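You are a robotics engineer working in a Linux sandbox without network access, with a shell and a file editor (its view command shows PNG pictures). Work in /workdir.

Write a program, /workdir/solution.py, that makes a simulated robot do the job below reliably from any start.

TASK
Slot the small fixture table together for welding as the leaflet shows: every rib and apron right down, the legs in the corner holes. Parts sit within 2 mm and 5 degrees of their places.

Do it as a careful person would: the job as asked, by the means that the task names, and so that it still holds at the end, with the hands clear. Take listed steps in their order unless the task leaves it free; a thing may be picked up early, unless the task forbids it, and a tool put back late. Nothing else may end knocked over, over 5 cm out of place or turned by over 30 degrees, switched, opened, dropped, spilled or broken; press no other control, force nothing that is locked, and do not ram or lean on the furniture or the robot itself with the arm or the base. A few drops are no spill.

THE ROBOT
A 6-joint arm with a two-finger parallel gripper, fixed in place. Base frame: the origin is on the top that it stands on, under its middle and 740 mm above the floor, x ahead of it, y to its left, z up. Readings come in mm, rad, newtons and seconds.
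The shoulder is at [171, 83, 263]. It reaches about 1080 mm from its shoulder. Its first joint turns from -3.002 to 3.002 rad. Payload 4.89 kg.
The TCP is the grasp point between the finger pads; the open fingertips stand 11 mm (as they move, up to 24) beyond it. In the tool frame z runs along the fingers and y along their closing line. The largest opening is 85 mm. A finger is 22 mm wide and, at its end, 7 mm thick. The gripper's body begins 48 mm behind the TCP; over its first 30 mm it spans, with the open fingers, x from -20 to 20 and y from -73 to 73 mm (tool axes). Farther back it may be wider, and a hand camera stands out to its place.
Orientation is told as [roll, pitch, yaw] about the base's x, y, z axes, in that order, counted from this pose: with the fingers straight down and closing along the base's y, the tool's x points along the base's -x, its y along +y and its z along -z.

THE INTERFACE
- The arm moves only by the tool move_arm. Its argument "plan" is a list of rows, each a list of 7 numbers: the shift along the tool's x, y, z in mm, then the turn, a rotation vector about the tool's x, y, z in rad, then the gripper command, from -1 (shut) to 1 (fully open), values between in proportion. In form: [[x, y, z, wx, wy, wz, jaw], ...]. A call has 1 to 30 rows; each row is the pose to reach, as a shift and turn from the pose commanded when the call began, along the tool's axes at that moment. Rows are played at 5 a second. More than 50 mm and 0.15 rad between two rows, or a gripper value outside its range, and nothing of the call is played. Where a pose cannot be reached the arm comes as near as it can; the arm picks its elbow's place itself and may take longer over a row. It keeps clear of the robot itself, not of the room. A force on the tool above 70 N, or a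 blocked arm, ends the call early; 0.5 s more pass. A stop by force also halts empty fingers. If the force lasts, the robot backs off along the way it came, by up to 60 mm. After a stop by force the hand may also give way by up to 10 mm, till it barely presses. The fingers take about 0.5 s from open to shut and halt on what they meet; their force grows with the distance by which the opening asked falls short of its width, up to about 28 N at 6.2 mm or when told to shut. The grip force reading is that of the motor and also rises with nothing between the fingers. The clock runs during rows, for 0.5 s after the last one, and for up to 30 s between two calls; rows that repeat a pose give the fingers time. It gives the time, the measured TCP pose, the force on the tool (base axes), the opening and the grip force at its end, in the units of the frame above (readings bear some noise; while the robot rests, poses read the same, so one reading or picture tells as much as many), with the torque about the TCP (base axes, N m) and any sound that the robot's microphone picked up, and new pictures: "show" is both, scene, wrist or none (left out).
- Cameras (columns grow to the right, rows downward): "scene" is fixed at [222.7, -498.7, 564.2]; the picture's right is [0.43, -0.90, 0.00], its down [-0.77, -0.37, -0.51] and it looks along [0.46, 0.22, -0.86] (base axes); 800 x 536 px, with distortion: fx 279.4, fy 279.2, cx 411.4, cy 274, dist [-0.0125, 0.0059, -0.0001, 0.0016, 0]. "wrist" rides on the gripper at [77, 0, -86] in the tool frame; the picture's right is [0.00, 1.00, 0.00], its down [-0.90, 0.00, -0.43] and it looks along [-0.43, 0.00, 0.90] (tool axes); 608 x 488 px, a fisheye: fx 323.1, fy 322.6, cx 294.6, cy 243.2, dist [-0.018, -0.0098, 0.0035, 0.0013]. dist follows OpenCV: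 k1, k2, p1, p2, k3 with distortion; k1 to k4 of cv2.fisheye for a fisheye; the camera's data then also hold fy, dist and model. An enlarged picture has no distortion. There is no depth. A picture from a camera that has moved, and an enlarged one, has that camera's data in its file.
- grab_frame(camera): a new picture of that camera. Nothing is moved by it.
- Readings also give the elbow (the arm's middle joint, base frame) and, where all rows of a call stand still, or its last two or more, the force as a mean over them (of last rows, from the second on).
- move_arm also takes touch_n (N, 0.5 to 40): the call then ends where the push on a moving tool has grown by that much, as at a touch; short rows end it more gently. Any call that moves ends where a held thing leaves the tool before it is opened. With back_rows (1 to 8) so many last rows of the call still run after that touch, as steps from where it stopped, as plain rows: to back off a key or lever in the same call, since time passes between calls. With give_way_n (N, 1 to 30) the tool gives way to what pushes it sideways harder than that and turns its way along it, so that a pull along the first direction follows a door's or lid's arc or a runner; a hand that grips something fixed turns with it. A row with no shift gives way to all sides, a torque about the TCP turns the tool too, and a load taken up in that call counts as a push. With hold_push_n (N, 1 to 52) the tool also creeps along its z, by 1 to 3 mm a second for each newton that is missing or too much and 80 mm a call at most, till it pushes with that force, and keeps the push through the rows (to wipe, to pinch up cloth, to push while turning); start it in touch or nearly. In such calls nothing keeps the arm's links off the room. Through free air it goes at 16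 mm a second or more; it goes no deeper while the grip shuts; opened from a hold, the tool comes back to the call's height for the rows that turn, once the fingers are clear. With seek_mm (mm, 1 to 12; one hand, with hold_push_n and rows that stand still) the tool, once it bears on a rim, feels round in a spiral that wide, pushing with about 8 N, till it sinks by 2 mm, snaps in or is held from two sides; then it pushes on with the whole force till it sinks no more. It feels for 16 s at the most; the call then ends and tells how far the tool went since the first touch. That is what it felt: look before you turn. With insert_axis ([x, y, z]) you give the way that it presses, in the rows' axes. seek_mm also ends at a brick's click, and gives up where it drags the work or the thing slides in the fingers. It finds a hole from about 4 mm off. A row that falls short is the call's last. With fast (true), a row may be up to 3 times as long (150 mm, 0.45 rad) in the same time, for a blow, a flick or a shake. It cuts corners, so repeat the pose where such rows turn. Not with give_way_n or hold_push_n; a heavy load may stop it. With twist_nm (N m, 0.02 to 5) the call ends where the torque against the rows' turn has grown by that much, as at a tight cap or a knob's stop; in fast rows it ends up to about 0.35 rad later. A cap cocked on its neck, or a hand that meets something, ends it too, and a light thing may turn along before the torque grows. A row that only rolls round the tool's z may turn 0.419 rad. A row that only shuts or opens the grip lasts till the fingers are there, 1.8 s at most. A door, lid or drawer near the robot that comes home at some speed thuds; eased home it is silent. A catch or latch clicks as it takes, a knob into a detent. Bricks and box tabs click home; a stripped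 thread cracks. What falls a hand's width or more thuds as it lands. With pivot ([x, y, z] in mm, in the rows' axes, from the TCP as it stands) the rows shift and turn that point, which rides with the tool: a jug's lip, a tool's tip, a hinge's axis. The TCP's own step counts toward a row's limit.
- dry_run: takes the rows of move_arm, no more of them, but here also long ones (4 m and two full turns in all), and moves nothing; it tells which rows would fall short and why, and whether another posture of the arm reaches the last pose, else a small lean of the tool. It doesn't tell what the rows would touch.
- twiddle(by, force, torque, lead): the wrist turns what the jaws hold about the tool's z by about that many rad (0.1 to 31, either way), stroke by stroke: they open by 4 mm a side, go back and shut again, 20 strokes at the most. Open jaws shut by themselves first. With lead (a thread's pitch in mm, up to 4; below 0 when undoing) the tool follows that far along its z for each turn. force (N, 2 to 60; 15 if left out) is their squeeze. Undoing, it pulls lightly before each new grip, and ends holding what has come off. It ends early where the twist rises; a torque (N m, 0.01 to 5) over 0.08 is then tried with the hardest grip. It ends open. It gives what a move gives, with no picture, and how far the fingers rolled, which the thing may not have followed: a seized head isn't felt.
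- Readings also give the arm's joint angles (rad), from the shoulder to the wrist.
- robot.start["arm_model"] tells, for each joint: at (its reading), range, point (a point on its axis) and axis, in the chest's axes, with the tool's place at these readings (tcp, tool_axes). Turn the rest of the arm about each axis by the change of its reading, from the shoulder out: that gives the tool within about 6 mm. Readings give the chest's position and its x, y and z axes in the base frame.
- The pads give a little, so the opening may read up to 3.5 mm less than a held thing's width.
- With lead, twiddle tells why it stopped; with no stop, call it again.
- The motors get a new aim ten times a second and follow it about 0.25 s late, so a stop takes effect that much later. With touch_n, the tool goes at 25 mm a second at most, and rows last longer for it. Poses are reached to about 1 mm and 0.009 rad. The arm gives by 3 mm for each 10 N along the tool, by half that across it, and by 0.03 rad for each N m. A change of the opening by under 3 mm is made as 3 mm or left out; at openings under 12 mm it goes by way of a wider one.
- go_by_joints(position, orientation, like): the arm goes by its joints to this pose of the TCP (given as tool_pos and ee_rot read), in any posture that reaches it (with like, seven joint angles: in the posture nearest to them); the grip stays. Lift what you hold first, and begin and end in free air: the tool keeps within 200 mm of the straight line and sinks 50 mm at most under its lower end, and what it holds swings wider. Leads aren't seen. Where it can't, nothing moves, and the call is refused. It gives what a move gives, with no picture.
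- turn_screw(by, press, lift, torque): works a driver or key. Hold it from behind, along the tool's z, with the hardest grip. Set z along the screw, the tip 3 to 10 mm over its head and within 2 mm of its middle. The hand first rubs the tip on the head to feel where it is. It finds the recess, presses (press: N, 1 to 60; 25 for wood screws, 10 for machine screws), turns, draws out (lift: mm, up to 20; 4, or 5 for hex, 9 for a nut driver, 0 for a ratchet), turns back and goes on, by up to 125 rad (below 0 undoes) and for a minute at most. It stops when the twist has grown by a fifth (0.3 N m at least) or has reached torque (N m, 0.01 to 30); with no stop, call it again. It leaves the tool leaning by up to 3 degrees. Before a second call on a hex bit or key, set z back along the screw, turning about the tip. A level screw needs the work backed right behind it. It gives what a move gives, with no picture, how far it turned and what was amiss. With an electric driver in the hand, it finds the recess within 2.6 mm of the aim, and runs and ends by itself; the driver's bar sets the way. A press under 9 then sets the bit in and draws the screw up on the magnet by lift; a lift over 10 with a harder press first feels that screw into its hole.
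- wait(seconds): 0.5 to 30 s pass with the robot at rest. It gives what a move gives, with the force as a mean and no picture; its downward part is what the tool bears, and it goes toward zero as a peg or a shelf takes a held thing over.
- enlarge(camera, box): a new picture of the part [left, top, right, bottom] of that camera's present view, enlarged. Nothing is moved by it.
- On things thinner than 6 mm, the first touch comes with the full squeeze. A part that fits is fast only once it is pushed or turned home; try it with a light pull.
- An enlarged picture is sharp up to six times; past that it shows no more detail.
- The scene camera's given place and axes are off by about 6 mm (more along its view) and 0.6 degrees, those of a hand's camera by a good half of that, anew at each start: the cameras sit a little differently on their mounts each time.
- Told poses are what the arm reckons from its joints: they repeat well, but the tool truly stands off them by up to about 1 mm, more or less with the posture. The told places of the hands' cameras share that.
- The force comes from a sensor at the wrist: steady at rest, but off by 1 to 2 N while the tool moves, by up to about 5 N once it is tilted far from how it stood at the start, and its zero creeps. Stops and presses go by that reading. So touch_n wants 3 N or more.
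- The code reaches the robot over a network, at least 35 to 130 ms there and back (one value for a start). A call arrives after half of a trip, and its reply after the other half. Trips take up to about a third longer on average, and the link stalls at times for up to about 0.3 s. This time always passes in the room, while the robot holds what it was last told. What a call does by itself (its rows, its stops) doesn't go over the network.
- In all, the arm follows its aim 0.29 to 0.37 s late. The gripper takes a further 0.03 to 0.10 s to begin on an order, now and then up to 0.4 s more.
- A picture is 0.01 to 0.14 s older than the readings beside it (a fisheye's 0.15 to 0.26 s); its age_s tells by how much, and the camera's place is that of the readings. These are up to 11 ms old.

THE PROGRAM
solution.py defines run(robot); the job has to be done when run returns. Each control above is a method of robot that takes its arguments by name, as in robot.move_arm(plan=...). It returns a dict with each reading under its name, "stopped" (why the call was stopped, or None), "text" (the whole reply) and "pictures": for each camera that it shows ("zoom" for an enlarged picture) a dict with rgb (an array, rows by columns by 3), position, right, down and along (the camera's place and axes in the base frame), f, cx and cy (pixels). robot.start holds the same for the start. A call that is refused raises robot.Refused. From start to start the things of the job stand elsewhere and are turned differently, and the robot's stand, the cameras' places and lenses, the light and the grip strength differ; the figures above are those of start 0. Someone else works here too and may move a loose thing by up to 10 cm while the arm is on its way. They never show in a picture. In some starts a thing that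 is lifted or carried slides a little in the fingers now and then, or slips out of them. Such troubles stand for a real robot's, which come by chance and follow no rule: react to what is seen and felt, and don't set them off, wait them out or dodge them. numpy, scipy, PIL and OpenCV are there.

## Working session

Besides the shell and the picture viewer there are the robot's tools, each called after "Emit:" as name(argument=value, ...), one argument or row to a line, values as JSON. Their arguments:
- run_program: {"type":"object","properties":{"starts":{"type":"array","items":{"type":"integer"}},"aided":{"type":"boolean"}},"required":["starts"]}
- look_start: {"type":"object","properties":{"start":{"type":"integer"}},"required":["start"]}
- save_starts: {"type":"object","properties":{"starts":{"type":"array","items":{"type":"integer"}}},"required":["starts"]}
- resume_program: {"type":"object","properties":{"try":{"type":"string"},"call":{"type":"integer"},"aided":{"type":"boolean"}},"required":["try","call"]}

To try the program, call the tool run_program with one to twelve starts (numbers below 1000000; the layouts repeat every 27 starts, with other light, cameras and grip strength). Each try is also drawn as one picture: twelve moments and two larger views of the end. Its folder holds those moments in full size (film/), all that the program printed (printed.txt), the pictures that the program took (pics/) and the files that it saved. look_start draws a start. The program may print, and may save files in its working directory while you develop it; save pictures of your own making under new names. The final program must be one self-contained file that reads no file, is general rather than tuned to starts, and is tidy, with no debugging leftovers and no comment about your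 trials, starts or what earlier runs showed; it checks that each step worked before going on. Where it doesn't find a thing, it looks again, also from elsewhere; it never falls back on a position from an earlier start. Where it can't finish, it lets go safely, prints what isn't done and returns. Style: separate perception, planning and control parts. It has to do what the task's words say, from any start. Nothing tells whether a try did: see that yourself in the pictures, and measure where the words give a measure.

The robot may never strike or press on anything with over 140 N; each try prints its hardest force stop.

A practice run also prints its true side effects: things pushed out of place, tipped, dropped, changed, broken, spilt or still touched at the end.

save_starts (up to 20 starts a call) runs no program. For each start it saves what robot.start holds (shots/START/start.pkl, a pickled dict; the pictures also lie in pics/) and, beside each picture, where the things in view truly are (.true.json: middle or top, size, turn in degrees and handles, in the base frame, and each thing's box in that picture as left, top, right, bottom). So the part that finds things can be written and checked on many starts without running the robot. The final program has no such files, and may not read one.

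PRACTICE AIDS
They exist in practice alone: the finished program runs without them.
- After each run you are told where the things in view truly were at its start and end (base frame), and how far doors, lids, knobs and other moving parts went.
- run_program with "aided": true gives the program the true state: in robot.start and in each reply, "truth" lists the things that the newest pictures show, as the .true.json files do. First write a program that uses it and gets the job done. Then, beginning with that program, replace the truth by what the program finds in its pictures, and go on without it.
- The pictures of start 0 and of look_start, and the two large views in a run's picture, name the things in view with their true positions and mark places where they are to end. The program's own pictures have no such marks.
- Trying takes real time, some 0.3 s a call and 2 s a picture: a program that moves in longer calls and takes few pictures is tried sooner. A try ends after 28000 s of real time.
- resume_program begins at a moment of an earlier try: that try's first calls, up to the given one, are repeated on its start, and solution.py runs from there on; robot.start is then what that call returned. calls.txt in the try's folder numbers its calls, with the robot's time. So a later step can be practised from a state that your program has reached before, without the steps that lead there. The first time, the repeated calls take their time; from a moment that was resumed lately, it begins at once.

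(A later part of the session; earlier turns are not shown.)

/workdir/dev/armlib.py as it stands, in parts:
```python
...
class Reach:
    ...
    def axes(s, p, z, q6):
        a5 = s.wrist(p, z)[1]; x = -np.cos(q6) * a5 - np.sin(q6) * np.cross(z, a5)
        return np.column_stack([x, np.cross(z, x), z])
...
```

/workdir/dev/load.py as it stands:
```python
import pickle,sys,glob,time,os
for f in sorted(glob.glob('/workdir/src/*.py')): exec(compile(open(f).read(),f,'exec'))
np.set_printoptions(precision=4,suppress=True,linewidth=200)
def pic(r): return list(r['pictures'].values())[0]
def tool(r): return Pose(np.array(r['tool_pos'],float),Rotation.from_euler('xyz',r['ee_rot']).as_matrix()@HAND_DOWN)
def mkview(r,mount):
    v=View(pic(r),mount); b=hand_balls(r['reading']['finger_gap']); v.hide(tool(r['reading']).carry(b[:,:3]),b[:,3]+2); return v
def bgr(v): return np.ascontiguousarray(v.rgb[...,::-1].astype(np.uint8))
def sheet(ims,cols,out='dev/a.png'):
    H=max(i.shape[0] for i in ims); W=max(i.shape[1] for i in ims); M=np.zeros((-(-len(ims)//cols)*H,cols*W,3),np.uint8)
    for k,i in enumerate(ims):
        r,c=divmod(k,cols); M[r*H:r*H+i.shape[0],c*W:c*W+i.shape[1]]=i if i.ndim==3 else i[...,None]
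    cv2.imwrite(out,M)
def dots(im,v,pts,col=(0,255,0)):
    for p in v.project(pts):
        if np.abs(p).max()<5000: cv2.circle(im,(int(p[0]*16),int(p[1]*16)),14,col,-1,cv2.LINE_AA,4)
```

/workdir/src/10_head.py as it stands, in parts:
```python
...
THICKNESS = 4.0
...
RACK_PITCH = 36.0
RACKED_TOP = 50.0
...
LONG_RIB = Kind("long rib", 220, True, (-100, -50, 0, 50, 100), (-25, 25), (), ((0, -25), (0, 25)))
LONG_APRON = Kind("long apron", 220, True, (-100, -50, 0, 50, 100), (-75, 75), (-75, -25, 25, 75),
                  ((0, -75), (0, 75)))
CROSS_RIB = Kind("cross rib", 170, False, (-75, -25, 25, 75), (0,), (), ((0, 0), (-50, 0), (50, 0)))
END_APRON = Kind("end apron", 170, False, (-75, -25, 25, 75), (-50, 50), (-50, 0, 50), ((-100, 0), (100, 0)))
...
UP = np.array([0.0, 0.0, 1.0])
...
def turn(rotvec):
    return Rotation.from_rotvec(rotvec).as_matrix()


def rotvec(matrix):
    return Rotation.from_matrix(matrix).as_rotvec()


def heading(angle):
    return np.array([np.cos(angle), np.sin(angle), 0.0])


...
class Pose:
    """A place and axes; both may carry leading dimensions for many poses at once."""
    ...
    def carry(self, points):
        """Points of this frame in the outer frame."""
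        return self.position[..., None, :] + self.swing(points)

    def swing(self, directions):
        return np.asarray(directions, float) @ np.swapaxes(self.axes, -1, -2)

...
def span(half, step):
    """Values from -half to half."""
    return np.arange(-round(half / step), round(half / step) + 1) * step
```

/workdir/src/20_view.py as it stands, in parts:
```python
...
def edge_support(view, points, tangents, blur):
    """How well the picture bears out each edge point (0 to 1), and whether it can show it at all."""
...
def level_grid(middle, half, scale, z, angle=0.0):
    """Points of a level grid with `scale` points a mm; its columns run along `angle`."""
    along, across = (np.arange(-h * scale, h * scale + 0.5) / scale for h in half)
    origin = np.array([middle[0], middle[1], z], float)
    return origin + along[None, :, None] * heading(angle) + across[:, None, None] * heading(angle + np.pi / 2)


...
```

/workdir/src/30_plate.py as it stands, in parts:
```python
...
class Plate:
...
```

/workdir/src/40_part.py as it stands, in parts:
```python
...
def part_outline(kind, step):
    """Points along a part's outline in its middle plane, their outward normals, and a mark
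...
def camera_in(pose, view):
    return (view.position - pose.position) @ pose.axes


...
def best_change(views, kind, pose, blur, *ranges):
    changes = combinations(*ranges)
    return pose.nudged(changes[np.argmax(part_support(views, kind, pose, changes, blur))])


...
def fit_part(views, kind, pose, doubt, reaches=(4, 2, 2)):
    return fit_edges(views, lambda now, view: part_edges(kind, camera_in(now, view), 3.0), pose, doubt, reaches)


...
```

```bash
cd /workdir && cat >> src/40_part.py <<'E'
def find_rack(views, plate, kinds):
    """The poses of the row of parts of these two kinds that stands in its rack."""
    length, count = kinds[0].length, sum(len(kind.places) for kind in kinds)
    angle = plate.yaw + (0 if kinds[0].lengthwise else np.pi / 2)
    grid = level_grid(plate.centre, (560, 560), 1.0, RACKED_TOP, angle)[:, ::4]
    support, seen = np.sum([edge_support(view, grid, heading(angle), 0.7) for view in views], 0, float)
    edge = support / np.maximum(seen, 2)
    face = np.minimum(np.roll(edge, 2, 0), np.roll(edge, -2, 0))
    within, round_about = (ndimage.uniform_filter1d(face, int(size / 8) * 2 + 1, 1) for size in (length, length + 60))
    part = ndimage.maximum_filter1d(within - 0.5 * round_about, 3, 0)
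    offsets = (np.arange(count) - (count - 1) / 2) * RACK_PITCH
    row = sum(np.roll(part, int(offset), 0) for offset in offsets)
    middle = grid[np.unravel_index(np.argmax(row), row.shape)]
    return [Pose(middle + offset * heading(angle + np.pi / 2), turn(UP * angle)) for offset in offsets]


def fit_racked_part(views, kind, pose):
    """A racked part's pose near `pose`, and how well it fits."""
    pose = best_change(views, kind, pose, 1.0, span(12, 1), span(4, 0.4), [0], [0], [0], span(0.02, 0.01))
    return fit_part(views, kind, pose, (3, 2, 0.3, 0.02, 0.003, 0.02))


def hole_support(view, apron, pose):
    """How well a picture from the side shows an apron's holes in a part at this pose."""
    points, normals, _ = part_outline(apron, 8.0)
    rims = slice(-8 * len(apron.holes), None)
    face = points[rims] + [0, np.sign(camera_in(pose, view)[1]) * THICKNESS / 2, 0]
    support, seen = edge_support(view, pose.carry(face), pose.swing(np.cross([0, 1.0, 0], normals[rims])), 1.2)
    return support.sum() / max(seen.sum(), 8)


E
cat > dev/t14.py <<'E'
exec(open('dev/load.py').read())
M=pickle.load(open('dev/mounts.pkl','rb'))
for s in (1,5,6,15,20,24):
    o=pickle.load(open(f'runs/007_start{s}/out.pkl','rb')); pl=Plate(*M[s][1:])
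    vs=[mkview(o[k],M[s][0]) for k in ('s0','s1','s2')]
    for kinds,key in (((LONG_RIB,LONG_APRON),'long'),((CROSS_RIB,END_APRON),'cross')):
        t=time.time(); P=find_rack(vs,pl,kinds); print(s,key,round(time.time()-t,1))
        if key not in o: continue
        z=mkview(o[key],M[s][0]); T=[t for t in o['T'] if t['name'] in [k.name for k in kinds]]
        for p in P:
            q,sh=fit_racked_part([z],kinds[0],p); tr=min(T,key=lambda t:np.linalg.norm(p.position-t['centre']))
            print('    ',(p.position-tr['centre']).round(1),(q.position-tr['centre']).round(1),rotvec(p.axes.T@q.axes).round(3),round(sh,2),tr['name'],round(hole_support(z,kinds[1],q),2))
E
python dev/t14.py
```

```text
1 long 0.3
     [-0.8 -0.4 23. ] [-1.6  1.7 22.3] [-0.087  0.001  0.001] 0.83 long rib 0.06
     [-1.8 -0.5 23. ] [ 0.1  1.6 22.1] [-0.001 -0.001  0.   ] 0.87 long apron 0.37
     [-1.8 -0.5 23. ] [-0.1  1.5 22.1] [-0.001 -0.001  0.001] 0.89 long apron 0.36
     [-1.8 -0.5 23. ] [-0.2  1.5 22.2] [-0.05  -0.004 -0.003] 0.89 long rib 0.02
1 cross 0.2
     [ 0.   2.6 23. ] [ 0.5  1.1 23.3] [-0.071  0.     0.   ] 0.99 end apron 0.41
     [ 0.   2.6 23. ] [ 0.4  1.5 22.8] [-0.014 -0.001  0.   ] 0.88 cross rib 0.02
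     [ 0.   2.6 23. ] [ 0.3  1.4 22.8] [-0.008  0.    -0.   ] 0.84 cross rib 0.02
     [ 0.   2.6 23. ] [ 0.4  1.5 22.6] [-0.007 -0.001  0.   ] 0.93 end apron 0.42
     [ 0.   2.6 23. ] [ 0.3  1.4 22.7] [-0.003 -0.001  0.   ] 0.88 cross rib 0.01
5 long 0.2
     [ 1.7 -2.8 23. ] [ 0.8 -1.2 22.4] [-0.003  0.001  0.001] 0.9 long rib 0.03
     [ 1.7 -2.8 23. ] [ 0.7 -1.3 22.4] [-0.001  0.     0.   ] 0.87 long apron 0.31
     [ 1.7 -2.8 23. ] [ 0.5 -1.3 22.1] [-0.003  0.001  0.001] 0.86 long apron 0.38
     [ 1.7 -2.8 23. ] [ 0.5 -1.2 22.2] [-0.036 -0.002 -0.002] 0.9 long rib 0.02
5 cross 0.2
     [-3.3 -0.8 23. ] [ 0.5 -0.  21.8] [0.046 0.001 0.   ] 0.91 end apron 0.68
     [-3.3 -0.8 23. ] [ 0.  -0.9 22.7] [ 0.082 -0.003  0.004] 0.81 cross rib 0.03
     [-3.3 -0.8 23. ] [ 0.4 -0.9 22.7] [-0.006  0.     0.001] 0.86 cross rib 0.02
     [-3.3 -0.8 23. ] [ 0.5 -0.8 22.5] [-0.005 -0.001  0.001] 0.9 end apron 0.5
     [-3.3 -0.8 23. ] [ 0.4 -0.9 22.7] [-0.001 -0.001  0.001] 0.9 cross rib 0.01
6 long 0.2
     [ 1.6 -2.7 23. ] [ 0.8 -0.7 22.4] [-0.002  0.003  0.001] 0.94 long rib 0.03
     [ 1.6 -2.6 23. ] [ 0.6 -0.8 22.4] [-0.003  0.002  0.   ] 0.87 long apron 0.4
     [ 1.6 -2.6 23. ] [ 0.6 -0.8 22.4] [-0.002  0.002  0.   ] 0.87 long apron 0.4
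     [ 1.6 -2.5 23. ] [ 0.6 -0.7 22.5] [-0.003  0.002  0.001] 0.97 long rib 0.03
6 cross 0.2
     [-2.6 -1.6 23. ] [ 1.3 -0.4 22. ] [0.014 0.    0.   ] 0.91 end apron 0.68
     [-2.6 -1.6 23. ] [ 1.1 -0.5 22.1] [ 0.056 -0.001  0.001] 0.9 cross rib 0.01
     [-2.7 -1.6 23. ] [ 1.  -0.7 22.5] [-0.001  0.001 -0.001] 0.92 cross rib 0.01
     [-2.7 -1.6 23. ] [ 1.2 -0.6 22.5] [-0.002  0.     0.   ] 0.9 end apron 0.57
     [-2.7 -1.6 23. ] [ 1.1 -0.7 22.6] [ 0.001 -0.002  0.001] 0.9 cross rib 0.01
15 long 0.2
     [-0.6 -2.6 23. ] [-0.9 -0.4 22.1] [-0.     0.001  0.002] 0.92 long rib 0.02
     [-0.6 -2.6 23. ] [-1.  -0.6 22. ] [-0.001  0.001  0.001] 0.88 long apron 0.35
     [-0.6 -2.7 23. ] [-1.1 -0.7 22. ] [-0.002  0.     0.001] 0.89 long apron 0.35
     [-0.6 -2.7 23. ] [-1.4 -0.8 21.8] [-0.056 -0.002 -0.001] 0.91 long rib 0.03
15 cross 0.2
     [-1.6 -0.6 23. ] [-1.4 -0.8 23.3] [-0.053  0.     0.   ] 0.97 end apron 0.48
     [-1.6 -0.6 23. ] [-1.4 -0.4 22.8] [-0.002  0.001 -0.001] 0.9 cross rib 0.01
     [-1.5 -0.6 23. ] [-1.2 -0.4 22.8] [-0.006 -0.     0.   ] 0.88 cross rib 0.01
     [-1.5 -0.6 23. ] [-1.2 -0.3 22.6] [-0.003  0.     0.   ] 0.92 end apron 0.54
     [-1.4 -0.6 23. ] [-1.1 -0.5 22.7] [-0.001 -0.001  0.001] 0.94 cross rib 0.01
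20 long 0.2
     [ 0.2  3.2 23. ] [-0.6  1.  22.4] [0.002 0.002 0.002] 0.92 long rib 0.02
     [ 0.2  3.2 23. ] [-0.7  0.9 22.5] [0.003 0.001 0.002] 0.87 long apron 0.37
     [ 0.2  3.2 23. ] [-0.8  0.9 22.5] [0.002 0.001 0.002] 0.91 long apron 0.35
     [ 0.2  3.2 23. ] [-0.9  0.9 22.4] [-0.033 -0.001 -0.   ] 0.93 long rib 0.03
20 cross 0.2
     [-0.3 -0.8 23. ] [-0.8  1.8 22.1] [ 0.045 -0.    -0.001] 0.91 end apron 0.73
     [-0.3 -0.8 23. ] [-0.8  1.  22.8] [-0.007 -0.001 -0.   ] 0.96 cross rib 0.02
     [-0.4 -0.8 23. ] [-0.9  1.  22.7] [-0.008 -0.    -0.   ] 0.95 cross rib 0.02
     [-0.4 -0.8 23. ] [-0.8  1.1 22.4] [-0.005 -0.     0.   ] 0.89 end apron 0.52
     [-0.4 -0.8 23. ] [-0.9  0.9 22.6] [-0.003 -0.001  0.   ] 0.92 cross rib 0.01
24 long 0.2
     [-0.9 -2.5 23. ] [-0.7 -1.  22.4] [0.    0.001 0.002] 0.91 long rib 0.03
     [-0.9 -2.5 23. ] [-0.8 -1.1 22.3] [0.    0.001 0.002] 0.87 long apron 0.36
     [-0.9 -2.5 23. ] [-0.9 -1.  22.3] [-0.002  0.002  0.002] 0.89 long apron 0.4
     [-0.9 -2.4 23. ] [-1.2 -1.1 22.2] [-0.042 -0.003 -0.001] 0.94 long rib 0.02
24 cross 0.2
     [-0.5  0.5 23. ] [-0.6 -0.9 23.3] [-0.067 -0.001 -0.   ] 0.99 end apron 0.43
     [-0.5  0.5 23. ] [-0.7 -0.5 22.8] [-0.009 -0.    -0.001] 0.88 cross rib 0.01
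     [-0.5  0.5 23. ] [-0.6 -0.4 22.6] [-0.006 -0.002  0.001] 0.88 cross rib 0.01
     [-0.6  0.5 23. ] [-0.6 -0.3 22.4] [-0.005 -0.001 -0.   ] 0.9 end apron 0.58
     [-0.6  0.5 23. ] [-0.7 -0.5 22.6] [-0.003 -0.001 -0.   ] 0.94 cross rib 0.01
```

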